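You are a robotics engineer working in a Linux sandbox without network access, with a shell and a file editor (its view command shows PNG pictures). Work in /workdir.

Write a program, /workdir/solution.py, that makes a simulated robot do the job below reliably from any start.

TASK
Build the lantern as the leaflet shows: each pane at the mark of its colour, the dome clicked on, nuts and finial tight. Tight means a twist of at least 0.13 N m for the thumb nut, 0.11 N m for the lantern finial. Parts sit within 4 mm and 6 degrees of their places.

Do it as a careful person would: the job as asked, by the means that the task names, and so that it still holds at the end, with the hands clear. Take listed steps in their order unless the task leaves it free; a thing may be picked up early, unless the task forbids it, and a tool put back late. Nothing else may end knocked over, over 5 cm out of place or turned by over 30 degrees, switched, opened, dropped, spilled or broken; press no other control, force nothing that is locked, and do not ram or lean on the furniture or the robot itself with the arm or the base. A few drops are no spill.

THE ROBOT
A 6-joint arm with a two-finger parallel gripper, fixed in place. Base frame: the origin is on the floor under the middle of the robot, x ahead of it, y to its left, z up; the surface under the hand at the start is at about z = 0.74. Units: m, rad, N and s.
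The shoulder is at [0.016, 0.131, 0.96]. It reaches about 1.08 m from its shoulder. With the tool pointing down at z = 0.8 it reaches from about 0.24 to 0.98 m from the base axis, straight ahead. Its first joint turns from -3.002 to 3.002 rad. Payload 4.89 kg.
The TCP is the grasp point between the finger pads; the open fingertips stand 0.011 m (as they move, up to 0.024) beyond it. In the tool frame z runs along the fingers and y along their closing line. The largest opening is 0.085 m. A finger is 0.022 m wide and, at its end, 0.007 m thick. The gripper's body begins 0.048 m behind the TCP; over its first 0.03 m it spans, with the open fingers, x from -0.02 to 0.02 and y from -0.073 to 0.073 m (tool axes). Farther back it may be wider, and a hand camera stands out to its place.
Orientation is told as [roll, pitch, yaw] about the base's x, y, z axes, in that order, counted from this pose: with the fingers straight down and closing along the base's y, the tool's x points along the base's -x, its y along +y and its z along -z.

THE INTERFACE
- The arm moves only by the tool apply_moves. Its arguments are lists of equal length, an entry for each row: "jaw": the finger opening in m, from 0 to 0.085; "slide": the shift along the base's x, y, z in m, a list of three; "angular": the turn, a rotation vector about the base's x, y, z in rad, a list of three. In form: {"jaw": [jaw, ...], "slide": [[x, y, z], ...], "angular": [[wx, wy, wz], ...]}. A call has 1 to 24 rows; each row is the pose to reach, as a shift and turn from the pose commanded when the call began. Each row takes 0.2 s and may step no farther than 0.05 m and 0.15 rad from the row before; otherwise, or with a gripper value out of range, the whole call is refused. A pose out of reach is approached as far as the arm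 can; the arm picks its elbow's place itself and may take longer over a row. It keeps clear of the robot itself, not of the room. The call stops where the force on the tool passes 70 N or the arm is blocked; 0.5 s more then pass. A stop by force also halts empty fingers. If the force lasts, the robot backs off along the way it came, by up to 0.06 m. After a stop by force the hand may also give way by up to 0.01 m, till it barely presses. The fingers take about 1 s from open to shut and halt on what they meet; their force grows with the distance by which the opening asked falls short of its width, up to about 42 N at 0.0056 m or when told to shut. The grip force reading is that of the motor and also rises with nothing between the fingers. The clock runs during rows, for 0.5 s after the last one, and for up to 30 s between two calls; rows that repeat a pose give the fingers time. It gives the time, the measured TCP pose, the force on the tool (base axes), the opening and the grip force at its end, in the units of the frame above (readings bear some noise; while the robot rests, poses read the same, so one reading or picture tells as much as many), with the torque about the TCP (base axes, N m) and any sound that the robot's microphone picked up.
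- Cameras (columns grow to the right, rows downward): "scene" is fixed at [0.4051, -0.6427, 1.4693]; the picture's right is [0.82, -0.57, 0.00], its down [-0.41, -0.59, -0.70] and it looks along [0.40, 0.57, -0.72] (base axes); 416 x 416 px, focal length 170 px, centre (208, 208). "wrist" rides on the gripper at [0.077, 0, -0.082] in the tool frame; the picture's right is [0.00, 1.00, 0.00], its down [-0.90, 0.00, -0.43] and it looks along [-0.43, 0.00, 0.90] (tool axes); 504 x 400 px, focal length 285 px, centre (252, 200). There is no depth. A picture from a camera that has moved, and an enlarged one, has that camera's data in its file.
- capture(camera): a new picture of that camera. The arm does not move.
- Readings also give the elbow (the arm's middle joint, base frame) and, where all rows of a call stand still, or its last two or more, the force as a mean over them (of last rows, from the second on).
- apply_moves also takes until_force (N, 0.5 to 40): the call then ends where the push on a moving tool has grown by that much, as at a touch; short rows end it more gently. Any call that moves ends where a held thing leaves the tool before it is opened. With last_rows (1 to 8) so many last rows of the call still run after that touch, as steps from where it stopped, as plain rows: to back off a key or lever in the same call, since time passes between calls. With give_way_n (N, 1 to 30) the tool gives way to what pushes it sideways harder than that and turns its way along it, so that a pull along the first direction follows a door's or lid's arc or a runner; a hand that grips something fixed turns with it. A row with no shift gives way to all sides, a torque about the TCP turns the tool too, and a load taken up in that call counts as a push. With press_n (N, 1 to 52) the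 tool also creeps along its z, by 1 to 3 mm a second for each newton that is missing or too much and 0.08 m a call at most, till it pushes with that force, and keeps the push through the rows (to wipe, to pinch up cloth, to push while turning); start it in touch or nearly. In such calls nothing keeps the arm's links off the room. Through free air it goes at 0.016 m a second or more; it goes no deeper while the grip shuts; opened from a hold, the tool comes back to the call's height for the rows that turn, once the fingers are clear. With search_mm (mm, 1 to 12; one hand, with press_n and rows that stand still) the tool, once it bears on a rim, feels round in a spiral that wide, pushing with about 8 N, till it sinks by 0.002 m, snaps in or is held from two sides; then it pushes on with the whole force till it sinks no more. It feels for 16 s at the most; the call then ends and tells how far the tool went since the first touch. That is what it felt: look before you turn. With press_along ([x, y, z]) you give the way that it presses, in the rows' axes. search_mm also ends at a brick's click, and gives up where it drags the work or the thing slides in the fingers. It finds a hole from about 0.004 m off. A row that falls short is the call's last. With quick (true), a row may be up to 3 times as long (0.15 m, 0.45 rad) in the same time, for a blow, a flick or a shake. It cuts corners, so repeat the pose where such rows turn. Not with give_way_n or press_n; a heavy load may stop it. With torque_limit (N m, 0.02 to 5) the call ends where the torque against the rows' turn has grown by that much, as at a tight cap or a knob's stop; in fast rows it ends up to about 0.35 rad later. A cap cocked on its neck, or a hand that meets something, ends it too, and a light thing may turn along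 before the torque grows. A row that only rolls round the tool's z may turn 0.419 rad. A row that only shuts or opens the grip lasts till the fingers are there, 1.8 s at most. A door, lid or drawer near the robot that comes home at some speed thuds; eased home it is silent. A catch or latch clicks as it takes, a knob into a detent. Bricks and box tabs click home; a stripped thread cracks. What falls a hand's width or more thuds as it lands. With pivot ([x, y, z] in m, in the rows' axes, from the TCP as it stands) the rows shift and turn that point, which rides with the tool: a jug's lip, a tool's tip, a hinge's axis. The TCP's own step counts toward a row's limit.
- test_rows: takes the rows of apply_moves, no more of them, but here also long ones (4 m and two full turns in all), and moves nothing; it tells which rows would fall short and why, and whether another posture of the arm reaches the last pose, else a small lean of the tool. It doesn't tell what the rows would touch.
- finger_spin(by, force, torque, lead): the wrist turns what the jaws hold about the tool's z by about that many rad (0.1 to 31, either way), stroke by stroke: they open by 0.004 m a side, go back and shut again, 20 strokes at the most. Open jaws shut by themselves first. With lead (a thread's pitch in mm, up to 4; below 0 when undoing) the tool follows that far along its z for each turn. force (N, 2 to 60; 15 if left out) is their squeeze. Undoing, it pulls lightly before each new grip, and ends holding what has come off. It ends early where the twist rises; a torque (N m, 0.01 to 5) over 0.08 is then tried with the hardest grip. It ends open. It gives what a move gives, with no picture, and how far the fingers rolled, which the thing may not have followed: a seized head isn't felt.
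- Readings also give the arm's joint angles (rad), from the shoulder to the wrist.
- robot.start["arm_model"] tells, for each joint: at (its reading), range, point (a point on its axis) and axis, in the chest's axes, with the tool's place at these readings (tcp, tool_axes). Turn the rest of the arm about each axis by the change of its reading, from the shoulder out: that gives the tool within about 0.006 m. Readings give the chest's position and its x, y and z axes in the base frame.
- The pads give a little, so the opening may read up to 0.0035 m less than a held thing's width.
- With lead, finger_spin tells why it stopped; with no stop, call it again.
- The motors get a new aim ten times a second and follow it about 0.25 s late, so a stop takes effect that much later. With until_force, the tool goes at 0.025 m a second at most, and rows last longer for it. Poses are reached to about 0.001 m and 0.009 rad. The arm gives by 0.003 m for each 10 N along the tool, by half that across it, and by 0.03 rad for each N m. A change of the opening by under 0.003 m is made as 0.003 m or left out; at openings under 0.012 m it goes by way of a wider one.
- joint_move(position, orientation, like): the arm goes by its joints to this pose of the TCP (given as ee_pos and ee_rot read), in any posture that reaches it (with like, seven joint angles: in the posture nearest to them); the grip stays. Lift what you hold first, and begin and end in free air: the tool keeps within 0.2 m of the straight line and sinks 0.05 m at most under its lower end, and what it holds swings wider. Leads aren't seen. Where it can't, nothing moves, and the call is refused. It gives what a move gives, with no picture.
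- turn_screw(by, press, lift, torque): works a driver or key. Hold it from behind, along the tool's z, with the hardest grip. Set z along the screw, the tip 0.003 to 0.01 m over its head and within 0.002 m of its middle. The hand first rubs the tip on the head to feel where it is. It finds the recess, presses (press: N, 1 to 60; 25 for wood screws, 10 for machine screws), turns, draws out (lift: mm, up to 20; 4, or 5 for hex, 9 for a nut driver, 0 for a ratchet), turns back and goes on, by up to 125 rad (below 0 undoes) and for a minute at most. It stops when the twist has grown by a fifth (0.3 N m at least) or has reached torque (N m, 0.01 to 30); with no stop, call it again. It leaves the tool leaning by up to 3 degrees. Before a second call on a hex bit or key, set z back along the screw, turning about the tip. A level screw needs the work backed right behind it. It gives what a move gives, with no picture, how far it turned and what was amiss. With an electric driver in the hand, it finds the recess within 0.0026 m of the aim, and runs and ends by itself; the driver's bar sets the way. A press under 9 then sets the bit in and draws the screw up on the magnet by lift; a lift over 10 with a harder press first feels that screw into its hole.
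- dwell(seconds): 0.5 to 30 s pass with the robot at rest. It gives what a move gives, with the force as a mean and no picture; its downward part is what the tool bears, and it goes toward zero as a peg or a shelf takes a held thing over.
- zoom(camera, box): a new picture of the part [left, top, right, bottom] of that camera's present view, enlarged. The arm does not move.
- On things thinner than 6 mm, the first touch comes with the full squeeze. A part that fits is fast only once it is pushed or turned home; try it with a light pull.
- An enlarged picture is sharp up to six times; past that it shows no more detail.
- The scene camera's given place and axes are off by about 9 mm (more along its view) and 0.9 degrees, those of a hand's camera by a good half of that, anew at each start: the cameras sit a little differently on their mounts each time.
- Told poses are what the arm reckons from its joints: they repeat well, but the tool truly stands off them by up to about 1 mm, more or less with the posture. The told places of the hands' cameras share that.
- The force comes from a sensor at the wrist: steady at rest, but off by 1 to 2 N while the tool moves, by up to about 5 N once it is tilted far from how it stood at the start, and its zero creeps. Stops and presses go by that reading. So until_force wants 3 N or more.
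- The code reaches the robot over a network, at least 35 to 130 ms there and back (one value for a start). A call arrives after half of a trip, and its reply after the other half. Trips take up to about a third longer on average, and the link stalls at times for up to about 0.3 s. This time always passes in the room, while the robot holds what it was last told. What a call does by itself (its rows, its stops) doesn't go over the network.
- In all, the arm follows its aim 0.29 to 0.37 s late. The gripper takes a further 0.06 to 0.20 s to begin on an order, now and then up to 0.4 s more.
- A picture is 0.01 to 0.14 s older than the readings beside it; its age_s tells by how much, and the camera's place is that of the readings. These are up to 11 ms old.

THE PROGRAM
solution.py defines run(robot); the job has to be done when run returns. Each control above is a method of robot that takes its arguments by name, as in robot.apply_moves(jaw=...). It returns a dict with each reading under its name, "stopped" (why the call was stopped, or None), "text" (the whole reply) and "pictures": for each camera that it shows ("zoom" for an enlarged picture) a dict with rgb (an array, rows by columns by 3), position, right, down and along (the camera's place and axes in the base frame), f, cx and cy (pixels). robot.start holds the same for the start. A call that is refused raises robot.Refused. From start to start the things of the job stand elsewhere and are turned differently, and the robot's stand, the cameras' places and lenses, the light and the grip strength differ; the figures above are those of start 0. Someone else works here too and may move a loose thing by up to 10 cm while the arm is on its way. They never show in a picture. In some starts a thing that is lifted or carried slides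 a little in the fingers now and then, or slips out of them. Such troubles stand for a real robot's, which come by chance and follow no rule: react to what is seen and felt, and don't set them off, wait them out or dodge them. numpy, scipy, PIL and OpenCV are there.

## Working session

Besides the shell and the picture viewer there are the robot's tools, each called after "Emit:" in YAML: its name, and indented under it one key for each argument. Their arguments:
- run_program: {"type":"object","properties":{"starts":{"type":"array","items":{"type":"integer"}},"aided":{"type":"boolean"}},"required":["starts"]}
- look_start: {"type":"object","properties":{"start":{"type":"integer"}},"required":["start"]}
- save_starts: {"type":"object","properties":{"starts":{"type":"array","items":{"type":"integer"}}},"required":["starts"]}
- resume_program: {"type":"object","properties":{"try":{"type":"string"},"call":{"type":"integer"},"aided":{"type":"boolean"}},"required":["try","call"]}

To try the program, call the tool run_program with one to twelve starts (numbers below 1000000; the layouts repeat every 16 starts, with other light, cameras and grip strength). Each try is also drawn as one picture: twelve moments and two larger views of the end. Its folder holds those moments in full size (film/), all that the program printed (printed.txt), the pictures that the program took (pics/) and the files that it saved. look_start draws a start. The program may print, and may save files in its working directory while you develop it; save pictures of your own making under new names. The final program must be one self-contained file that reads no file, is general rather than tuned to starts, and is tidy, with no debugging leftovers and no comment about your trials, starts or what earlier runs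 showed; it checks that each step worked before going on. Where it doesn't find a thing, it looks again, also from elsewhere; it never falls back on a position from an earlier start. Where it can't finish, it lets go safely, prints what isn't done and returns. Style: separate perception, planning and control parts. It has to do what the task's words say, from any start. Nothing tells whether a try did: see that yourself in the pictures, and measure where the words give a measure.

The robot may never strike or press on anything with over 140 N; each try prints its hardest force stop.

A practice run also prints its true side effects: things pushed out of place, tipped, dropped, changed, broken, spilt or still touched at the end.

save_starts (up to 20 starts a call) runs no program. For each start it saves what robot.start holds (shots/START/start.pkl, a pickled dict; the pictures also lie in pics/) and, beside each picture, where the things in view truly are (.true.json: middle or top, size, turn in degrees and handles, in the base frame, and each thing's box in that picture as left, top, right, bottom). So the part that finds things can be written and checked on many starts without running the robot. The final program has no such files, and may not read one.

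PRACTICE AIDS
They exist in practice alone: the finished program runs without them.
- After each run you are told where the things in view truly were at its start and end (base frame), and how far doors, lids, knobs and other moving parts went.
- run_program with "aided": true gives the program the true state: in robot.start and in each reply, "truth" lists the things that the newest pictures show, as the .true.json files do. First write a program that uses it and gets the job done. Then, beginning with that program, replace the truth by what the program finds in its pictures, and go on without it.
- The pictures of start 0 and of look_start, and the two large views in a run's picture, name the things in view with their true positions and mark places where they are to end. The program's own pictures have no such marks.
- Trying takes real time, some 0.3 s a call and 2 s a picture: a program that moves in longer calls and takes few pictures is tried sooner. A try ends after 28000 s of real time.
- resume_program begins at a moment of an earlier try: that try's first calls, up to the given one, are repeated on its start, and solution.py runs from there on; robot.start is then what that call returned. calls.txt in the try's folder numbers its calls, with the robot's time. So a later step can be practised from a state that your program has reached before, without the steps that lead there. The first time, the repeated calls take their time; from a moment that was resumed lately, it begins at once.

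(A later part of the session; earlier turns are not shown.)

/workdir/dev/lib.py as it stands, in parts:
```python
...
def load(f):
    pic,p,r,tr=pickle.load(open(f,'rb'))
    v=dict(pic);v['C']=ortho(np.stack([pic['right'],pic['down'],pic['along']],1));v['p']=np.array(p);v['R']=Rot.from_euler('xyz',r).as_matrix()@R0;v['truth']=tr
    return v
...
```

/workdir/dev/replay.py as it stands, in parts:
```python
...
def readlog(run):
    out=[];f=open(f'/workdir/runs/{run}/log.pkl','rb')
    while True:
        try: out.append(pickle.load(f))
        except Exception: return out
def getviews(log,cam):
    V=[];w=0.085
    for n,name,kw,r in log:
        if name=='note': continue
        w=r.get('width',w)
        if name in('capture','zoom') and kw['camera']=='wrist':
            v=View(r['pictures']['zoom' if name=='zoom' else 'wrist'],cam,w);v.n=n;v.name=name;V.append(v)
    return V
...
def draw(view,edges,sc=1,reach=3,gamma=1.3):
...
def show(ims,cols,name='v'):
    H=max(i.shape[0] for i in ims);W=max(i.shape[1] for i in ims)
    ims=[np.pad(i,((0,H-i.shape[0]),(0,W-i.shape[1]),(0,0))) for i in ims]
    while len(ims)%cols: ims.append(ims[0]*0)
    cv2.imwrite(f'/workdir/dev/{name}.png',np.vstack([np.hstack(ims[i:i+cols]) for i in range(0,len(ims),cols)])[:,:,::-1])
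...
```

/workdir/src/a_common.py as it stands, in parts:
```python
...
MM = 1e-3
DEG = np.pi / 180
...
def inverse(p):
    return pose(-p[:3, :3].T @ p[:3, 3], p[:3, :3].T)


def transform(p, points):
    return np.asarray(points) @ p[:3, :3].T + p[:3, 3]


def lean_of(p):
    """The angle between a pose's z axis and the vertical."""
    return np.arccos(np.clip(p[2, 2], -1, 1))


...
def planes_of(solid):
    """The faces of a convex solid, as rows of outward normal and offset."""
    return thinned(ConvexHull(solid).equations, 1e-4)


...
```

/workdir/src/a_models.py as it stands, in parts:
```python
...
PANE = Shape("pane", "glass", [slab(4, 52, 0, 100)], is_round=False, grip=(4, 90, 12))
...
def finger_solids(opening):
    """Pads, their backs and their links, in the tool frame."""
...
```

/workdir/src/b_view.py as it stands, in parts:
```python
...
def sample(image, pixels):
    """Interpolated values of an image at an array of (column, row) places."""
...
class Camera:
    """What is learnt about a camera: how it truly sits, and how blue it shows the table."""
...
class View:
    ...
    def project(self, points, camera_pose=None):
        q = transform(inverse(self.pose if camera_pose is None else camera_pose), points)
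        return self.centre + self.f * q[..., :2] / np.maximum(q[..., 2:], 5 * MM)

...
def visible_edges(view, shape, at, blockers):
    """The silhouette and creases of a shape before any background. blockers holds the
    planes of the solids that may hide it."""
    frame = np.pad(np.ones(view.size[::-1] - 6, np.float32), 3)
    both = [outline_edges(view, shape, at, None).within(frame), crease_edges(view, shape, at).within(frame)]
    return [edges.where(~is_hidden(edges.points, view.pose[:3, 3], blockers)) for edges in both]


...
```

```bash
cd /workdir && cat src/b_view.py
```

```text
# ======================================================================
# Perception
# ======================================================================

def ramp(x, zero, one):
    return np.clip((x - zero) / (one - zero), 0, 1).astype(np.float32)


def sample(image, pixels):
    """Interpolated values of an image at an array of (column, row) places."""
    flat = np.clip(pixels.reshape(-1, 2) - 0.5, -9, 9999).astype(np.float32)
    count = len(flat)
    flat = np.vstack([flat, np.zeros((1000 - count % 1000, 2), np.float32)]).reshape(-1, 1000, 2)
    values = cv2.remap(image, flat, None, cv2.INTER_LINEAR, borderMode=cv2.BORDER_REPLICATE)
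    return values.reshape((-1,) + image.shape[2:])[:count].reshape(pixels.shape[:-1] + image.shape[2:])


class Camera:
    """What is learnt about a camera: how it truly sits, and how blue it shows the table."""

    def __init__(self):
        self.correction = np.eye(4)
        self.table_blueness = 0.17

    def learn_table_colour(self, views):
        values = np.concatenate([view.blueness()[view.rgb[..., 2] > 40][::7] for view in views])
        self.table_blueness = np.median(values[values > 0.08])


class View:
    """One picture, with its geometry and its colour maps."""

    def __init__(self, picture, camera, opening=None):
        self.rgb = np.asarray(picture["rgb"], np.uint8)
        self.f, self.centre = picture["f"], np.array([picture["cx"], picture["cy"]])
        u, _, vt = np.linalg.svd(np.stack([picture[k] for k in ("right", "down", "along")], axis=1))
        self.told = pose(picture["position"], u @ vt)
        self.size = np.array(self.rgb.shape[1::-1])
        self.camera, self.opening = camera, opening
        self.load = []      # the solids of a held part

    @property
    def pose(self):
        return self.told @ self.camera.correction

    @property
    def tool(self):
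        return self.told @ inverse(CAMERA_MOUNT)

    def project(self, points, camera_pose=None):
        q = transform(inverse(self.pose if camera_pose is None else camera_pose), points)
        return self.centre + self.f * q[..., :2] / np.maximum(q[..., 2:], 5 * MM)

    def on_plane(self, pixels, z):
        rays = np.c_[(pixels - self.centre) / self.f, np.ones(len(pixels))] @ self.pose[:3, :3].T
        eye = self.pose[:3, 3]
        return eye + rays * ((z - eye[2]) / np.minimum(rays[:, 2:], -0.05))

    def scale(self, point):
        """Pixels per metre at that point."""
        return self.f / max(transform(inverse(self.pose), point)[2], 0.02)

    def cover(self, solids, margin=0):
        """The mask of the pixels that these solids hide."""
        mask = np.zeros(self.rgb.shape[:2], np.uint8)
        for solid in solids:
            corners = np.clip(self.project(solid) - 0.5, -4000, 4000).round().astype(np.int32)
            cv2.fillConvexPoly(mask, cv2.convexHull(corners), 1)
        if margin:
            mask = cv2.dilate(mask, cv2.getStructuringElement(cv2.MORPH_ELLIPSE, (2 * margin + 1,) * 2))
        return mask.astype(np.float32)

    @cached_property
    def finger_distance(self):
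        """For each pixel, how many pixels it is from the fingers."""
        fingers = self.cover([transform(self.tool, solid) for solid in finger_solids(self.opening)])
        distance = cv2.distanceTransform(1 - fingers.astype(np.uint8), cv2.DIST_L2, 3)
        return np.minimum(distance, 255).astype(np.uint8)

    def clear(self, solids=(), finger_margin=2 * MM):
        """The mask of the pixels hidden neither by the fingers and their load nor by these solids."""
        mask = 1 - self.cover(list(solids) + self.load, 2)
        mask *= self.finger_distance > min(finger_margin * self.scale(self.tool[:3, 3]), 200)
        mask[:3] = mask[-3:] = mask[:, :3] = mask[:, -3:] = 0
        return mask

    def smooth(self):
        return cv2.GaussianBlur(self.rgb.astype(np.float32), (0, 0), 0.8)

    def blueness(self):
        r, g, b = cv2.split(self.smooth())
        rest = np.maximum(r, g)
        return (b - rest) / (b + rest + 16)

    @cached_property
    def maps(self):
        r, g, b = cv2.split(self.smooth())
        blueness, usual = self.blueness(), self.camera.table_blueness
        warmth = (r - b) / (r + b + 16)
        hue = (g - b) / np.maximum(r - b, 1)    # 0 for red, 1 for yellow
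        bluish = ramp(blueness, 0.25 * usual, 0.6 * usual)
        blue = ramp(blueness, 1.7 * usual, 2.1 * usual)
        green = ramp((g - r) / (g + r + 16), 0.05, 0.2) * ramp(blueness, 0.04, -0.02)
        warm = ramp(warmth, 0.0, 0.15)
        table = bluish * (1 - blue)
        most, least = np.maximum(np.maximum(r, g), b), np.minimum(np.minimum(r, g), b)
        tinted = ramp((most - least) / (most + 16), 0.15, 0.35)
        maps = {
            "table": table, "part": 1 - table, "bluish": bluish, "blue": blue, "green": green,
            "red": ramp(warmth, 0.15, 0.3) * ramp(hue, 0.52, 0.37),
            "yellow": ramp(warmth, 0.25, 0.45) * ramp(hue, 0.55, 0.7) * (1 - green),
            "brass": warm * ramp(hue, 0.3, 0.45) * (1 - green),
            "wood": warm * (1 - green), "steel": 1 - tinted, "tinted": tinted,
            "wax": (1 - bluish) * (1 - warm) * (1 - green) * ramp(g, 35, 60)}
        return {name: (255 * values + 0.5).astype(np.uint8) for name, values in maps.items()}

    def likeness(self, name, pixels=None):
        """How much these pixels, or all, look like the table, a part, a material or a colour: 0 to 1."""
        return (self.maps[name] if pixels is None else sample(self.maps[name], pixels)) / np.float32(255)


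@dataclass
class Edges:
    """Points on a model's edges as one view should show them."""
    view: View
    points: np.ndarray      # in the base frame
    normals: np.ndarray     # outward, in the picture
    sides: tuple = None     # what is expected inside and outside the edge, if that is known
    mirrors: bool = False   # whether the inside may mirror the outside

    def where(self, keep):
        return replace(self, points=self.points[keep], normals=self.normals[keep])

    def within(self, mask):
        """The points that the mask leaves, thinned out where they crowd."""
        kept = self.where(sample(mask, self.view.project(self.points)) > 0.9)
        cells = (self.view.project(kept.points) // 2).astype(int)
        return kept.where(np.unique(cells, axis=0, return_index=True)[1])

    def evidence(self, shifts, gap):
        """For each shift of the model, how many points have the expected two sides."""
        pixels = self.view.project(self.points + shifts[:, None])
        step = gap * self.normals
        if self.sides is None:
            left, here, right = sample(self.view.smooth(), np.stack([pixels - step, pixels, pixels + step]))
            return ramp((abs(left - here) + abs(right - here)).max(axis=2), 4, 20).sum(axis=1)
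        inner, outer = self.sides
        return (self.view.likeness(inner, pixels - step) * self.view.likeness(outer, pixels + step)).sum(axis=1)

    def measure(self, reach):
        """The best edge along each normal: its pixel, and whether there is one."""
        expected = self.view.project(self.points)
        steps = np.arange(-np.ceil(reach) - 5, np.ceil(reach) + 5.1, 0.5)
        line = expected[:, None] + steps[:, None] * self.normals[:, None]
        along = self.normals[:, None, ::-1] * [1, -1]
        colours = sample(self.view.rgb.astype(np.float32), np.stack([line - along, line, line + along])).mean(axis=0)
        slope = 2 * np.linalg.norm(ndimage.gaussian_filter1d(colours, 2, axis=1, order=1), axis=2)
        support = 1.0
        if self.sides:
            inner, outer = (ndimage.uniform_filter1d(self.view.likeness(side, line), 5, axis=1)
                            for side in self.sides)
            support = np.maximum(inner[:, 4:-16], 0.4 * self.mirrors) * outer[:, 16:-4]
        before, here, after = slope[:, 9:-11], slope[:, 10:-10], slope[:, 11:-9]
        offsets = steps[10:-10]
        is_edge = (here >= before) & (here > after) & (here > 2.5) & (support > 0.3)
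        score = is_edge * support * np.sqrt(here) / (1 + (offsets / (reach + 1)) ** 2)
        best = (np.arange(len(score)), score.argmax(axis=1))
        bend = np.minimum(before[best] - 2 * here[best] + after[best], -1e-6)
        offset = offsets[best[1]] + np.clip(0.25 * (before[best] - after[best]) / bend, -0.5, 0.5)
        return expected + offset[:, None] * self.normals, is_edge[best]


class Contour:
    """The outline of a convex solid in a view."""

    def __init__(self, view, solid):
        pixels = view.project(solid)
        order = cv2.convexHull(pixels.astype(np.float32), returnPoints=False)[:, 0]
        self.corners, self.pixels = solid[order], pixels[order]
        sides = np.roll(self.pixels, -1, axis=0) - self.pixels
        self.lengths = np.linalg.norm(sides, axis=1) + 1e-9
        self.normals = unit(sides[:, ::-1] * [1, -1])

    def contains(self, pixels):
        return (pixels @ self.normals.T < (self.pixels * self.normals).sum(axis=1)).all(axis=1)

    def samples(self, spacing):
        ends = np.cumsum(self.lengths)
        at = np.arange(spacing / 2, ends[-1], spacing)
        side = np.searchsorted(ends, at)
        left = ((ends[side] - at) / self.lengths[side])[:, None]
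        following = np.roll(self.corners, -1, axis=0)
        return left * self.corners[side] + (1 - left) * following[side], self.normals[side]


CLOSE_SCALE = 1.3 / MM     # from this scale on, a picture shows creases and reflections


def edge_spacing(view, shape, at):
    return np.clip(view.scale(at[:3, 3]) * max(shape.radius, shape.height / 2) / 30, 2.0, 4.0)


def outline_edges(view, shape, at, sides=("part", "table")):
    """The silhouette of a shape."""
    spacing = edge_spacing(view, shape, at)
    contours = [Contour(view, transform(at, solid)) for solid in [*shape.solids, *shape.trim]]
    points, normals = [], []
    for contour in contours:
        p, n = contour.samples(spacing)
        outside = view.project(p) + 0.3 * n
        keep = ~np.any([other.contains(outside) for other in contours], axis=0)
        points.append(p[keep])
        normals.append(n[keep])
    for rims in shape.windows:
        pair = [Contour(view, transform(at, rim)) for rim in rims]
        for contour, other in (pair, pair[::-1]):
            p, n = contour.samples(spacing)
            keep = other.contains(view.project(p))
            points.append(p[keep])
            normals.append(-n[keep])
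    return Edges(view, np.vstack(points), np.vstack(normals), sides,
                 shape.finish == "brass" and view.scale(at[:3, 3]) > CLOSE_SCALE)


def crease_edges(view, shape, at):
    """The creases of a shape that it turns to the camera."""
    spacing = edge_spacing(view, shape, at)
    points, normals = [np.zeros((0, 3))], [np.zeros((0, 2))]
    for line in shape.creases:
        steps = np.diff(view.project(transform(at, line)), axis=0)
        marks = np.r_[0, np.cumsum(np.linalg.norm(steps, axis=1) + 1e-9)]
        count = max(6, int(marks[-1] / spacing))
        places = (np.arange(count) + 0.5) / count * marks[-1]
        points.append(np.stack([np.interp(places, marks, line[:, k]) for k in range(3)], axis=1))
        normals.append(unit(steps[np.searchsorted(marks, places) - 1, ::-1] * [1, -1]))
    points = np.vstack(points)
    hidden = is_hidden(points, (inverse(at) @ view.pose)[:3, 3], shape.planes)
    return Edges(view, transform(at, points), np.vstack(normals)).where(~hidden)


def visible_edges(view, shape, at, blockers):
    """The silhouette and creases of a shape before any background. blockers holds the
    planes of the solids that may hide it."""
    frame = np.pad(np.ones(view.size[::-1] - 6, np.float32), 3)
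    both = [outline_edges(view, shape, at, None).within(frame), crease_edges(view, shape, at).within(frame)]
    return [edges.where(~is_hidden(edges.points, view.pose[:3, 3], blockers)) for edges in both]


def mark_edges(view, at, clear):
    """The borders of the cage's marks; the yellow ones differ too little from brass."""
    result = []
    for colour, looks in (("red", "red"), ("green", "green"), ("blue", "bluish")):
        points, normals = [], []
        for side in np.flatnonzero(np.array(SIDE_COLOURS) == colour):
            for radius, half_x, half_y in MARKS:
                mark = box((radius - half_x, radius + half_x), (-half_y, half_y), [FLOOR_HEIGHT])
                mark = transform(at @ standing((0, 0, 0), side * 45 * DEG), mark)
                p, n = Contour(view, mark).samples(2.5 * MM * view.scale(mark[0]))
                points.append(p)
                normals.append(n)
        result.append(Edges(view, np.vstack(points), np.vstack(normals), (looks, "brass")).within(clear))
    return result


def motion(twist):
    return pose(twist[3:], rotation(twist[:3]))


def solve(residuals, x, spread, tolerance, weight):
    """Robust Gauss-Newton steps. spread is how far each unknown is expected to be from
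    zero; an unknown with no spread stays fixed."""
    x, free = x.copy(), np.flatnonzero(spread)
    for _ in range(4):
        r = residuals(x)
        slopes = np.stack([(residuals(x + 1e-6 * np.eye(len(x))[k]) - r) / 1e-6 for k in free], 1)
        w = weight / (1 + (r / tolerance) ** 2) ** 2
        prior = 1 / spread[free] ** 2
        x[free] -= np.linalg.solve(slopes.T @ (w[:, None] * slopes) + np.diag(prior),
                                   slopes.T @ (w * r) + prior * x[free])
    return x


@dataclass
class Fit:
    pose: np.ndarray
    share: float    # of the model's visible edge points, those that the pictures bear out
    count: int      # and their number


def fit_edges(edges_at, start, spread, reach, frame=None):
    """Moves a model till its edges lie on those of the pictures.

    edges_at(pose) gives the model's Edges. spread holds the expected turns and shifts
    in frame (by default the base's axes at the model's origin). reach is how far the
    edges may be off at first."""
    frame = pose(start[:3, 3]) if frame is None else frame
    twist, current, share, count = np.zeros(6), start, 0.0, 0
    for distance in np.geomspace(reach, 0.7 * MM, 4):
        matches, total = [], 0
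        for edges in edges_at(current):
            total += len(edges.points)
            if len(edges.points):
                scale = edges.view.scale(current[:3, 3])
                pixels, found = edges.measure(max(2.0, distance * scale))
                matches.append((edges.view, transform(inverse(current), edges.points[found]),
                                pixels[found], edges.normals[found] / max(1.0, 0.4 * MM * scale),
                                min(distance * scale, distance / (0.4 * MM))))
        found = sum(len(match[1]) for match in matches)
        if found < 8:
            return Fit(start, 0.0, 0)

        def moved(x):
            return frame @ motion(x) @ inverse(frame) @ start

        def residuals(x):
            at = moved(x)
            return np.concatenate([((view.project(transform(at, points)) - pixels) * n).sum(axis=1)
                                   for view, points, pixels, n, _ in matches])

        tolerance = max(1.2, 0.7 * max(match[4] for match in matches))
        twist = solve(residuals, twist, np.array(spread, float), tolerance, min(1.0, 80 / found))
        current, count = moved(twist), int((abs(residuals(twist)) < 1.2).sum())
        share = count / total
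    return Fit(current, share, count)


def best_shift(edges, centre, shifts, step):
    """Of these shifts, about step apart, the one that the pictures bear out best, and
    the share of the edge points that do."""
    edges = [e for e in edges if len(e.points)]
    if not edges:
        return np.zeros(3), 0.0
    votes = sum(e.evidence(shifts, max(1.5, 0.8 * step * e.view.scale(centre))) for e in edges)
    share = votes / sum(len(e.points) for e in edges)
    lengths = np.linalg.norm(shifts, axis=1)
    best = np.argmax(share - 0.02 * lengths / max(lengths.max(), step))
    return shifts[best], share[best]


def fit_level(edges_at, guesses, radius, turns, finest=1.5 * MM):
    """Fits a model at a known height, within radius of one of the guesses."""
    step = max(radius / 6, finest)
    grid = np.arange(-round(radius / step), round(radius / step) + 1) * step
    tried = [(best_shift(edges_at(at), at[:3, 3], box(grid, grid, [0]), step), at) for at in guesses]
    (shift, _), at = max(tried, key=lambda entry: entry[0][1])
    return fit_edges(edges_at, shifted(at, shift), (0, 0, 10 * DEG * turns, 0.02, 0.02, 0), 1.5 * step + MM)


def fit_on_table(views, shape, guesses, radius, hidden_by=()):
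    """Fits the best of these poses of a shape that rests on the table."""
    masks = [view.clear(hidden_by) for view in views]

    def edges_at(at):
        edges = [outline_edges(view, shape, at).within(clear) for view, clear in zip(views, masks)]
        return edges + [crease_edges(view, shape, at).within(clear) for view, clear in zip(views, masks)
                        if view.scale(at[:3, 3]) > CLOSE_SCALE]

    return fit_level(edges_at, guesses, radius, not shape.is_round or lean_of(guesses[0]) > 20 * DEG)


def fit_raised(view, shape, guess, radius, hidden_by=()):
    """Fits a shape that may stand before other things."""
    blockers, clear = [planes_of(solid) for solid in hidden_by], view.clear()

    def edges_at(at):
        return [edges.within(clear) for edges in visible_edges(view, shape, at, blockers)]

    if shape is not STUD:
        return fit_level(edges_at, [guess], radius, not shape.is_round, 0.5 * MM)
    # A stud's thread is full of edges; its grey colour tells its outline from them.
    outline, tip = edges_at(guess)
    grid = np.arange(-radius, radius, 0.3 * MM)
    shift, _ = best_shift([outline, tip] + 2 * [replace(outline, sides=("steel", "tinted"))],
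                          guess[:3, 3], box(grid, grid, [0]), 0.4 * MM)
    return fit_edges(edges_at, shifted(guess, shift), (0, 0, 0, 0.02, 0.02, 0), 0.7 * MM)


def fit_cage(views, guesses, radius, hidden_by=(), carried=()):
    """Fits the best of these poses of the cage by its marks. hidden_by holds solids
    that stay where they are, carried those that go with the cage, in its frame."""
    def edges_at(at):
        own = [transform(at, solid) for solid in CAGE.solids[1:] + list(carried)]
        return [e for view in views for e in mark_edges(view, at, view.clear(own + list(hidden_by)))]

    return fit_level(edges_at, guesses, radius, True)


def calibrate(camera, views, cage_pose):
    """Finds how the hand camera truly sits from views of the cage from many sides.
    Returns the cage's refined pose."""
    matches = []
    for view in views:
        fit = fit_cage([view], [cage_pose @ standing((0, 0, 0), a * DEG) for a in (-3, 0, 3)], 0.02)
        clear = view.clear([transform(fit.pose, s) for s in CAGE.solids[1:]], 8 * MM)
        fit = fit_edges(lambda at: mark_edges(view, at, clear), fit.pose, [0.05] * 3 + [0.02] * 3, 2 * MM)
        parts = [(e.points, e.normals) + e.measure(2.5) for e in mark_edges(view, fit.pose, clear)
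                 if len(e.points)]
        if fit.count >= 60:
            points, normals, pixels, found = (np.concatenate(p) for p in zip(*parts))
            matches.append((view, transform(inverse(fit.pose), points[found]), pixels[found], normals[found]))
    if len(matches) < len(views) - 1:
        raise Trouble("the cage's marks do not show")

    def cage_at(x):
        return pose(x[6:9]) @ cage_pose @ standing((0, 0, 0), x[9])

    def errors(x):
        return [((view.project(transform(cage_at(x), points), view.told @ motion(x[:6])) - pixels)
                 * normals).sum(axis=1) for view, points, pixels, normals in matches]

    x, spread = np.zeros(10), np.array([0.01] * 3 + [4 * MM] * 3 + [0.02, 0.02, 0, 0.1])
    for tolerance in (50, 10, 3):
        x = solve(lambda y: np.concatenate(errors(y)), x, spread, tolerance, 0.2)
    if max(np.percentile(abs(e), 70) / view.scale(cage_pose[:3, 3])
           for e, (view, *_) in zip(errors(x), matches)) > 0.8 * MM:
        raise Trouble("the views of the cage disagree")
    camera.correction = motion(x[:6])
    return cage_at(x)
```

```bash
cd /workdir/dev && cat > t50.py <<'EOF'
from replay import *
def fits(run):
    f=open(f'/workdir/runs/{run}/fits.pkl','rb');out=[]
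    while True:
        try: out.append(pickle.load(f))
        except Exception: return out
if __name__=='__main__':
    run=sys.argv[1]; ns=list(map(int,sys.argv[2:]))
    cam=Camera();V={v.n:v for v in getviews(readlog(run),cam)}
    ims=[]
    for n,name,p,c in fits(run):
        if n in ns and name=='pane':
            cam.__dict__.update(c);v=V[n]
            fingers=[planes_of(transform(v.tool,s)) for s in finger_solids(v.opening)]
            h=inverse(v.tool)@p
            print(n,(h[:3,3]*1000).round(1),'tilt',round(lean_of(p)/DEG,1),'top',(transform(h,np.array([0,0,PANE.height]))*1000).round(1))
            ims.append(draw(v,visible_edges(v,PANE,p,fingers),1))
    show(ims,3)
EOF
python3 t50.py 064_start165 295 300 308 318 328 336; grep -n "^PANE\b\|^PANE =" -B8 -A8 ../src/a_models.py
```

```text
295 [24.7  0.  96.6] tilt 1.5 top [-4.   0.   0.8]
300 [ 25.8  -0.  102.1] tilt 0.3 top [-2.5 -0.   6.2]
308 [ 27.5   0.  104.8] tilt 0.5 top [-2.   0.   9.2]
318 [ 28.5   0.  109.9] tilt 0.4 top [-0.3  0.  14.1]
328 [ 28.4   0.  117.4] tilt 0.8 top [ 1.3  0.  21.1]
336 [ 23.9   0.  108.9] tilt 1.8 top [ 0.1  0.  11.8]
84-STUD = Shape("stud", "steel", turned([(2.5, 0), (2.5, 31.8), (1.55, 33)]), rims((1.55, 33)))
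85-# The sides of the crown's plate mirror the table, so its top face alone is modelled.
86-CROWN = Shape("crown", "brass", [disc(78, 3.7, 4, count=96), disc(49, 4, 20, count=96)]
87-              + [disc(9 if k % 2 else 12, 3.7, 4, post, 32) for k, post in enumerate(POSTS)],
88-              rims((49, 20), (46, 20)) + [rims((3.4, 4), centre=stud)[0] for stud in STUDS],
89-              windows=[np.split(disc(46, 0, 20, count=96), 2)], is_round=False)
90-RACK = Shape("rack", "wood", [slab(56, 288, 0, 8), slab(19, 288, 8, 30)], is_round=False)
91-RACK_LOAD = slab(12, 290, 30, 112)      # the room that a rack's panes may take
92:PANE = Shape("pane", "glass", [slab(4, 52, 0, 100)], is_round=False, grip=(4, 90, 12))
93-PANE_END_FOR_END = pose(PANE.height * UP, rotation([np.pi, 0, 0]))
94-HOLDER = Shape("candle holder", "brass", turned(
95-    [(16.5, 0), (16.5, 11.5), (6, 18)], [(6, 18), (6, 40)], [(6, 40), (16, 46), (16, 68)]),
96-    rims((16.5, 11.5), (16, 68), (12.3, 68)), grip=(32, 59, 8))
97-CANDLE = Shape("candle", "wax", turned([(9.1, 0), (10.2, 1.6), (10.2, 54), (3, 58)]),
98-               rims((10.2, 54)), trim=turned([(0.75, 58), (0.75, 63.6)]), grip=(20.5, 44, 10))
99-NUT = Shape("thumb nut", "brass", turned([(10, 0), (10, 13), (9.2, 17), (4, 23)]),
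100-            rims((10, 13), (4, 23)), grip=(20, 9, 6))
```

View /workdir/dev/v.png

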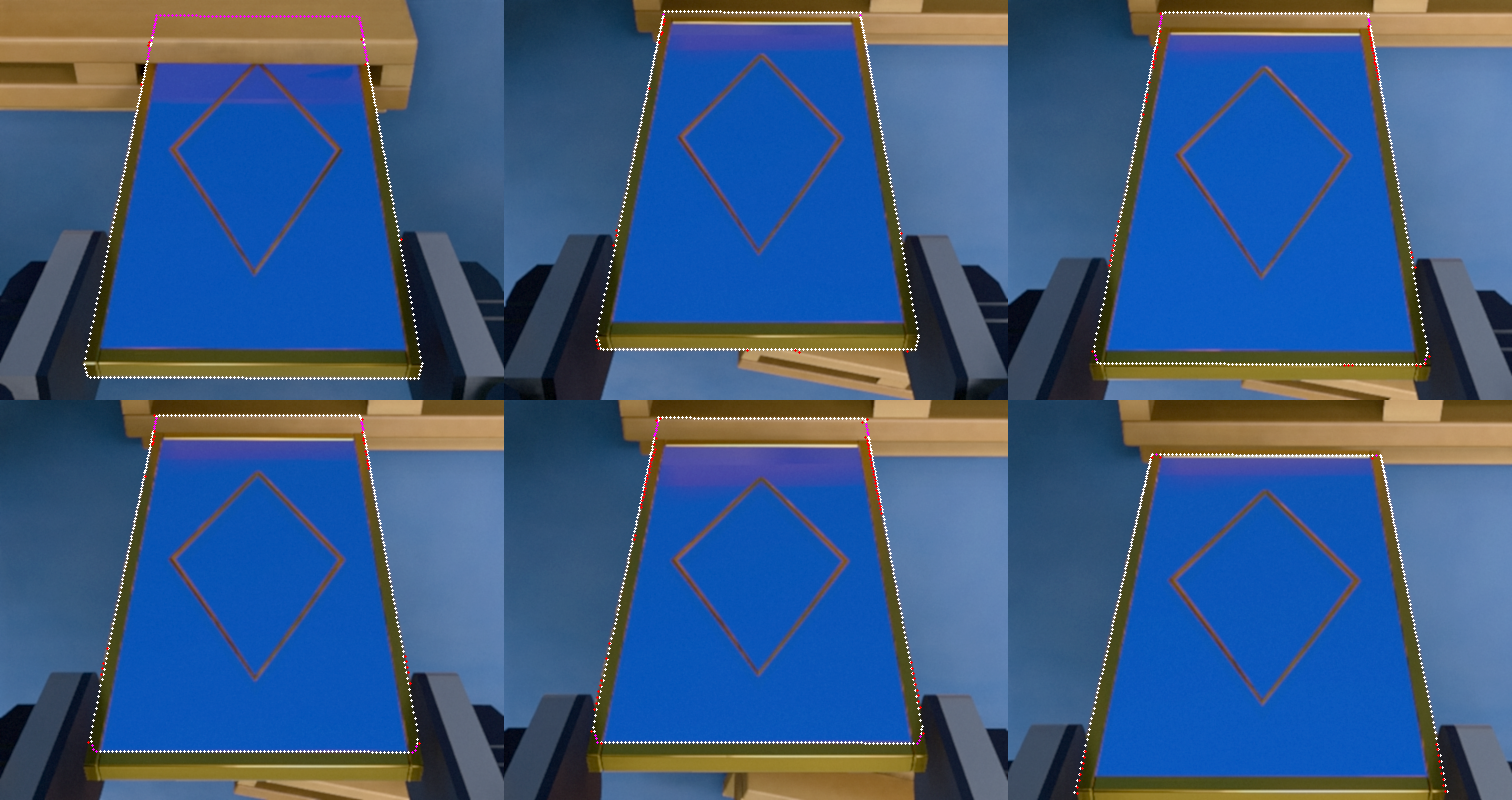

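```bash
cd /workdir/runs && for d in 05[5-9]* 06*; do [ -f $d/trace.txt ] && grep -q "hold pane" $d/trace.txt && { echo "== $d"; grep -E "hold pane|lower" $d/trace.txt | grep -A1 "hold pane" | grep -v '^--' | sed -E 's/ +/ /g; s/\] \[.*$/]/' | cut -c1-75 | paste -sd'|' | cut -c1-600; }; done 2>/dev/null | head -90
```

```text
== 060_start122
[278] hold pane [0.8 0.1 1.9] r[ 0. 1.2 -0. ] 0.76 240 w51.9|[283] hold pane [ 1.2 -0. 5.1] r[-0. -0.2 0. ] 0.95 289 w51.9|[287] lower -6.6 [-0.1 0.1 1.4]|[294] hold pane [-2.3 -0. -8.7] r[0. 0.2 0. ] 0.98 234 w51.9|[297] lower 2.5 [0.9 0.3 1. ]
== 060_start128
[208] hold pane [-0.6 -0.4 1.4] r[ 0. -0.8 0. ] 0.77 223 w52.1|[213] hold pane [ 0. -0.1 -4. ] r[0. 1.5 0. ] 0.97 209 w52.1|[216] lower 3.4 [0.2 0.1 0.9]|[248] hold pane [ 1.8 -0.5 1.2] r[0. 2. 0.] 0.71 196 w52.1|[253] hold pane [-2.8 -0. -3.2] r[-0. -0.5 0. ] 0.95 198 w52.1|[256] lower 3.1 [-0.3 -0.5 2.4]|[288] hold pane [ 1.5 -0.4 1.1] r[-0. 1.8 -0. ] 0.70 193 w52.1|[293] hold pane [-2.1 -0. -2.4] r[ 0. -0.4 0. ] 0.96 199 w52.1|[297] lower 2.1 [ 0.5 -0.6 3.5]|[330] hold pane [ 0.1 -0.7 1.2] r[0. 0.6 0. ] 0.69 184 w52.1|[337] hold pane [ 0.9 -0.2 3.3] r[ 0. -1.5 -0. ] 0.94 251 w52.1|[341] low
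== 063_start137
[305] hold pane [-0.2 0. 1.3] r[0. 0.3 0. ] 0.71 225 w52.0|[310] hold pane [-0.8 -0. -5.4] r[-0. 0.8 0. ] 0.94 224 w52.0|[313] lower 4.3 [-0.6 0.6 0.1]
== 063_start143
[231] hold pane [0.4 0.2 0.7] r[-0. 1. -0.] 0.85 250 w52.0|[236] hold pane [-1.7 -0. -4.7] r[-0. -0.3 -0. ] 0.97 205 w52.0|[239] lower 7.0 [-0.5 0. 0.1]
== 063_start149
[274] hold pane [ 2.1 -0.4 1.4] r[ 0. 2. -0.] 0.74 214 w52.0|[279] hold pane [-2. -0. -3.6] r[-0. -0.7 -0. ] 0.96 202 w52.0|[283] lower 3.1 [0. 1.4 1.1]
== 063_start151
[345] hold pane [0.2 0.1 0.3] r[-0. -0.5 0. ] 1.00 287 w52.2|[390] hold pane [-1.2 -0.4 1.5] r[-0. -0.3 -0. ] 0.77 249 w52.2|[398] hold pane [-2. 0. 1.1] r[0. 0.4 0. ] 0.67 213 w52.2|[401] lower 19.9 [-2.2 1.8 -3.2]|[408] hold pane [-2. 0.4 5.2] r[0. 2.9 0. ] 0.88 287 w52.2|[411] lower -1.5 [-2.2 2.1 -0.4]
== 063_start154
[278] hold pane [ 0.9 -0.2 1.3] r[ 0. 1.4 -0. ] 0.72 208 w52.0|[283] hold pane [ 0.7 -0. 5. ] r[ 0. -0.5 0. ] 0.96 268 w52.0|[286] lower -5.8 [-0.1 0.8 0.9]
== 064_start160
[209] hold pane [-0.7 -0.4 1.3] r[ 0. -0.2 -0. ] 0.70 198 w52.0|[214] hold pane [-0. -0.1 3.6] r[-0. -1. -0.] 0.92 259 w52.0|[217] lower 21.7 [-0.2 -0.3 0.9]|[222] hold pane [ 0. -0. -0.2] r[-0. -0.1 0. ] 0.92 271 w52.0|[225] lower 0.1 [0.1 0.2 1.4]|[259] hold pane [ 1.5 -0.4 0.2] r[0. 2.3 0. ] 0.70 190 w52.0|[264] hold pane [ 0.5 -0. 0.9] r[0. 0. 0.] 0.97 261 w52.0|[267] lower 20.2 [0.7 0.8 0.6]|[272] hold pane [ 0.4 0. -0.2] r[-0. 0.3 -0. ] 0.96 262 w52.0|[275] lower 20.1 [1.1 0.3 1.9]|[313] hold pane [ 1.5 -0.3 0.4] r[-0. 2.3 -0. ] 0.68 186 w52.0|[318] hold pane [ 0.2 -0. 0.1] r[-0. 0.2 -0.
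== 064_start165
[295] hold pane [1.4 0. 1.3] r[ 0. 1.6 -0. ] 0.74 234 w51.8|[300] hold pane [ 1.1 -0. 5.6] r[-0. -0.2 -0. ] 0.98 293 w51.8|[303] lower 20.7 [-1.4 -0.5 -0.2]|[308] hold pane [1.7 0. 2.6] r[0. 0.7 0. ] 0.92 288 w51.8|[311] lower 17.5 [-0.9 -0.3 0. ]|[318] hold pane [1. 0. 5.1] r[ 0. -0.4 0. ] 0.93 281 w51.8|[321] lower -6.9 [-0.9 -0.7 0.4]|[328] hold pane [-0.1 0. 7.5] r[-0. -1. 0.] 0.84 251 w51.8|[331] lower 14.5 [-1. -0.4 -0.3]|[336] hold pane [-4.5 0. -8.5] r[ 0. -2. 0.] 0.96 225 w51.8|[340] lower 1.8 [-1. -0.7 -0.3]
== 064_start169
[294] hold pane [ 1.7 -0.3 1.5] r[0. 1.6 0. ] 0.70 207 w51.9|[299] hold pane [ 1.5 -0. 5. ] r[0. 0.1 0. ] 0.95 267 w51.9|[303] lower -6.3 [-0.9 -0.5 1.2]|[310] hold pane [-4.9 0.1 -2.2] r[ 0. -3. -0.] 0.90 189 w51.9|[313] lower 2.4 [-0.9 0.8 1.1]
```

```bash
cd /workdir && sed -n 1,83p src/a_models.py; sed -n 100,175p src/a_models.py; grep -n "def is_hidden" -A16 src/*.py; grep -n "PANE" src/b_find.py
```

```text
# ======================================================================
# Models of the parts and of the hand
# ======================================================================

@dataclass(eq=False)
class Shape:
    """A part as a union of convex solids, with its origin in the middle of its foot."""
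    name: str
    finish: str
    solids: list
    creases: tuple = ()     # lines along which its surface folds
    windows: tuple = ()     # pairs of rims between which the background shows
    trim: tuple = ()        # solids that show in its outline but give way to a touch
    is_round: bool = True
    grip: tuple = None      # in mm: width, height of the pads' hold, how far the tips go past it
    tilts: tuple = (90 * DEG,)      # of its axis, when it has tipped over

    @cached_property
    def vertices(self):
        return np.vstack(self.solids)

    @cached_property
    def height(self):
        return self.vertices[:, 2].max()

    @cached_property
    def radius(self):
        return np.linalg.norm(self.vertices[:, :2], axis=1).max()

    @cached_property
    def planes(self):
        return [planes_of(solid) for solid in self.solids]

    @cached_property
    def surface(self):
        """Points all over the part, some 4 mm apart."""
        points = []
        for solid in self.solids:
            for a, b, c in solid[ConvexHull(solid).simplices]:
                count = 2 + int(max(np.linalg.norm(b - a), np.linalg.norm(c - a)) / (3 * MM))
                u, v = np.mgrid[0:1:count * 1j, 0:1:count * 1j].reshape(2, -1, 1)
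                points.append((a + u * (b - a) + v * (c - a))[(u + v <= 1.001)[:, 0]])
        return thinned(np.vstack(points), 4 * MM)


def turned(*pieces):
    """Solids of revolution, each from its (radius, height) pairs in mm."""
    return [np.vstack([circle(r * MM, z * MM) for r, z in piece]) for piece in pieces]


def rims(*circles, centre=(0, 0)):
    """Closed level circles from their (radius, height) in mm."""
    return [circle(r * MM, z * MM, centre, 96)[np.r_[0:96, 0]] for r, z in circles]


def slab(length_x, length_y, foot, top):
    return box((-length_x / 2, length_x / 2), (-length_y / 2, length_y / 2), (foot, top)) * MM


def disc(radius, foot, top, centre=(0, 0), count=48, phase=0.0):
    return np.vstack([circle(radius * MM, z * MM, centre, count, phase) for z in (foot, top)])


# The cage: side k faces k * 45 degrees; a post stands between each two sides,
# and every other post has a stud.
SIDE_COLOURS = ("red", "green", "yellow", "blue") * 2
FLOOR_HEIGHT = 20 * MM
POST_HEIGHT, POST_WIDTH = 122 * MM, 23 * MM
STUD_HEIGHT = 135 * MM
SLOT_RADIUS = 74.2 * MM
MARKS = ((63.8 * MM, 5.7 * MM, 16 * MM), (83.8 * MM, 3.2 * MM, 18 * MM))  # radius, half sizes
POSTS = [81.5 * MM * level((22.5 + 45 * k) * DEG) for k in range(8)]
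STUDS = POSTS[::2]
THREAD_PITCH_MM = 0.8

RACK_POCKETS = np.array([-108, -36, 36, 108]) * MM
RACK_FLOOR, RACK_HEIGHT, RACK_WALL = 8 * MM, 30 * MM, 19 * MM
CROWN_PLATE, COLLAR_RADIUS = 4 * MM, 47.5 * MM
SOCKET_DEPTH = 9 * MM
CUP_FLOOR = 50 * MM

CAGE = Shape("cage", "brass", [disc(95.8, 0, 20, count=8, phase=22.5 * DEG)]
             + [disc(10, 20, 122, post, 12) for post in POSTS], is_round=False)
            rims((10, 13), (4, 23)), grip=(20, 9, 6))
BEAD = Shape("bead", "green", turned([(9, 0), (14, 7), (14, 17), (9, 24)]),
             rims((9, 0), (4.4, 0), (9, 24), (4.4, 24)), grip=(28, 12, 7), tilts=(90 * DEG, 56 * DEG))
FINIAL = Shape("finial", "brass", turned([(10, 0), (12, 3), (12, 13), (7, 21)], [(7, 21), (1, 36)]),
               rims((12, 13)), grip=(24, 9, 6), tilts=(90 * DEG, 115 * DEG))
DOME = Shape("dome", "brass", turned(
    [(54.5, 0), (54.5, 12)],
    [(53, 12), (56, 19), (58.7, 30), (56.8, 37), (50.6, 48), (36, 60), (19, 68)],
    [(19, 68), (11, 76)], [(11, 76), (11, 96)], [(2.5, 96), (2.5, 127.6), (1.55, 128.8)]),
    rims((11, 96)), grip=(22, 87, 8), tilts=np.array([121, 12, 24, 36]) * DEG)
# The leaflet is an A3 sheet that leans back by 60 degrees on its stand.
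LEAFLET = Shape("leaflet", "paper", [np.vstack(
    [box((front, 80), (-210.5, 210.5), [z]) for front, z in ((-73, 0), (-80, 4), (69, 262))]) * MM], is_round=False)

SMALL_PARTS = (HOLDER, CANDLE, NUT, BEAD, FINIAL)
KIT = [CROWN, DOME, RACK, RACK, HOLDER, CANDLE, BEAD, FINIAL] + [NUT] * 4
NOMINAL_TABLE_HEIGHT = 0.74


@dataclass(eq=False)
class Thing:
    """One part and where it is."""
    shape: Shape
    pose: np.ndarray
    colour: str = None
    seat: "Thing" = None    # what carries it: a rack or the cage

    @property
    def position(self):
        return self.pose[:3, 3]

    @property
    def middle(self):
        return transform(self.pose, self.shape.height / 2 * UP)

    @property
    def vertices(self):
        return transform(self.pose, self.shape.vertices)

    @property
    def yaw(self):
        return bearing(self.pose[:3, 0])

    @property
    def upright(self):
        return lean_of(self.pose) < 20 * DEG

    @property
    def solids(self):
        return [transform(self.pose, solid) for solid in self.shape.solids]

    @property
    def root(self):
        """The thing on the table that carries this one, or this one itself."""
        return self.seat.root if self.seat else self

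    def __str__(self):
        return f"{self.colour} {self.shape.name}" if self.colour else self.shape.name


def solids_of(things):
    return [solid for thing in things for solid in thing.solids]


def surround(thing, margin):
    """Points round a thing, that far from it."""
    return np.vstack([thing.vertices + shift for shift in circle(margin, count=4)])


def pocket_pose(rack, index):
    return rack.pose @ pose([0, RACK_POCKETS[index], RACK_FLOOR])


def slot_pose(cage, side):
    angle = side * 45 * DEG
    return cage.pose @ standing(SLOT_RADIUS * level(angle) + FLOOR_HEIGHT * UP, angle)
src/a_common.py:140:def is_hidden(points, eye, solids_planes):
src/a_common.py-141-    """For each point, whether its line to the eye runs through one of these convex solids."""
src/a_common.py-142-    hidden = np.zeros(len(points), bool)
src/a_common.py-143-    for planes in solids_planes:
src/a_common.py-144-        outside = points @ planes[:, :3].T + planes[:, 3] + 0.15 * MM
src/a_common.py-145-        rate = (eye - points) @ planes[:, :3].T
src/a_common.py-146-        crossing = -outside / np.where(abs(rate) < 1e-9, 1e-9, rate)
src/a_common.py-147-        enters = np.where(rate < -1e-9, crossing, 0).max(axis=1)
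src/a_common.py-148-        leaves = np.where(rate > -1e-9, crossing, 1).min(axis=1)
src/a_common.py-149-        hidden |= enters < leaves
src/a_common.py-150-    return hidden
src/a_common.py-151-
src/a_common.py-152-
src/a_common.py-153-def thinned(points, spacing):
src/a_common.py-154-    return points[np.unique(np.round(points / spacing).astype(int), axis=0, return_index=True)[1]]
src/a_common.py-155-
src/a_common.py-156-
348:    return pose(middles[0], axes[0]) @ pose(-PANE.height / 2 * UP)
353:    at = at if at[2, 2] > 0 else at @ PANE_END_FOR_END
357:        middle = pose(Thing(PANE, at).middle)
359:    above = Thing(PANE, at).vertices[:, 2].min() - height
366:        return [outline_edges(view, PANE, at).within(view.clear(hidden_by)) for view in views]
369:        return [visible_edges(view, PANE, at, blockers)[0].within(view.clear()) for view in views]
383:                            pose(Thing(PANE, at).middle, start[:3, :3]))
406:    if thing.shape is PANE:
407:        return fit_raised(views[0], PANE, thing.pose, 3 * MM, hidden_by)
433:        if shape is PANE:
503:        is_pane = thing.shape is PANE
```

```bash
cd /workdir/dev && cat > t51.py <<'EOF'
from t50 import *
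# rectify pane views onto the pane's plane using the expected hold before lifting
import re
ims=[]
for run,n in (('064_start165',295),('060_start128',208),('060_start128',248),('060_start128',288),('064_start160',209),('063_start151',345),('063_start143',231)):
    cam=Camera();V={v.n:v for v in getviews(readlog(run),cam)}
    for m,name,p,c in fits(run):
        if m==n and name=='pane':
            cam.__dict__.update(c);v=V[n]
            eye=(inverse(p)@v.pose)[:3,3];s=np.sign(eye[0])
            y,z=np.meshgrid(np.arange(-30,30,.2)+.1,np.arange(106,-6,-.2)-.1)
            P=np.stack([0*y+s*2,y,z],-1)*MM
            im=sample(v.rgb,v.project(transform(p,P.reshape(-1,3))).reshape(y.shape+(2,)))
            im=(255*(im/255.)**(1/1.5)).astype(np.uint8)
            for zz in range(0,101,10): cv2.line(im,(0,int((106-zz)*5)),(12,int((106-zz)*5)),(255,255,255));cv2.putText(im,str(zz),(0,int((106-zz)*5)-2),0,.3,(255,255,255))
            for yy in range(-20,21,10): cv2.line(im,(int((30+yy)*5),0),(int((30+yy)*5),12),(255,255,255))
            print(run,n,(eye*1000).round())
            ims.append(im)
show(ims,4)
EOF
python3 t51.py
```

```text
064_start165 295 [102.  -1. 160.]
060_start128 208 [-91.  -1. 155.]
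060_start128 248 [-109.   -0.  125.]
060_start128 288 [-109.   -0.  125.]
064_start160 209 [-105.   -5.  165.]
063_start151 345 [114.   1.  34.]
063_start143 231 [-94.  -3. 150.]
```

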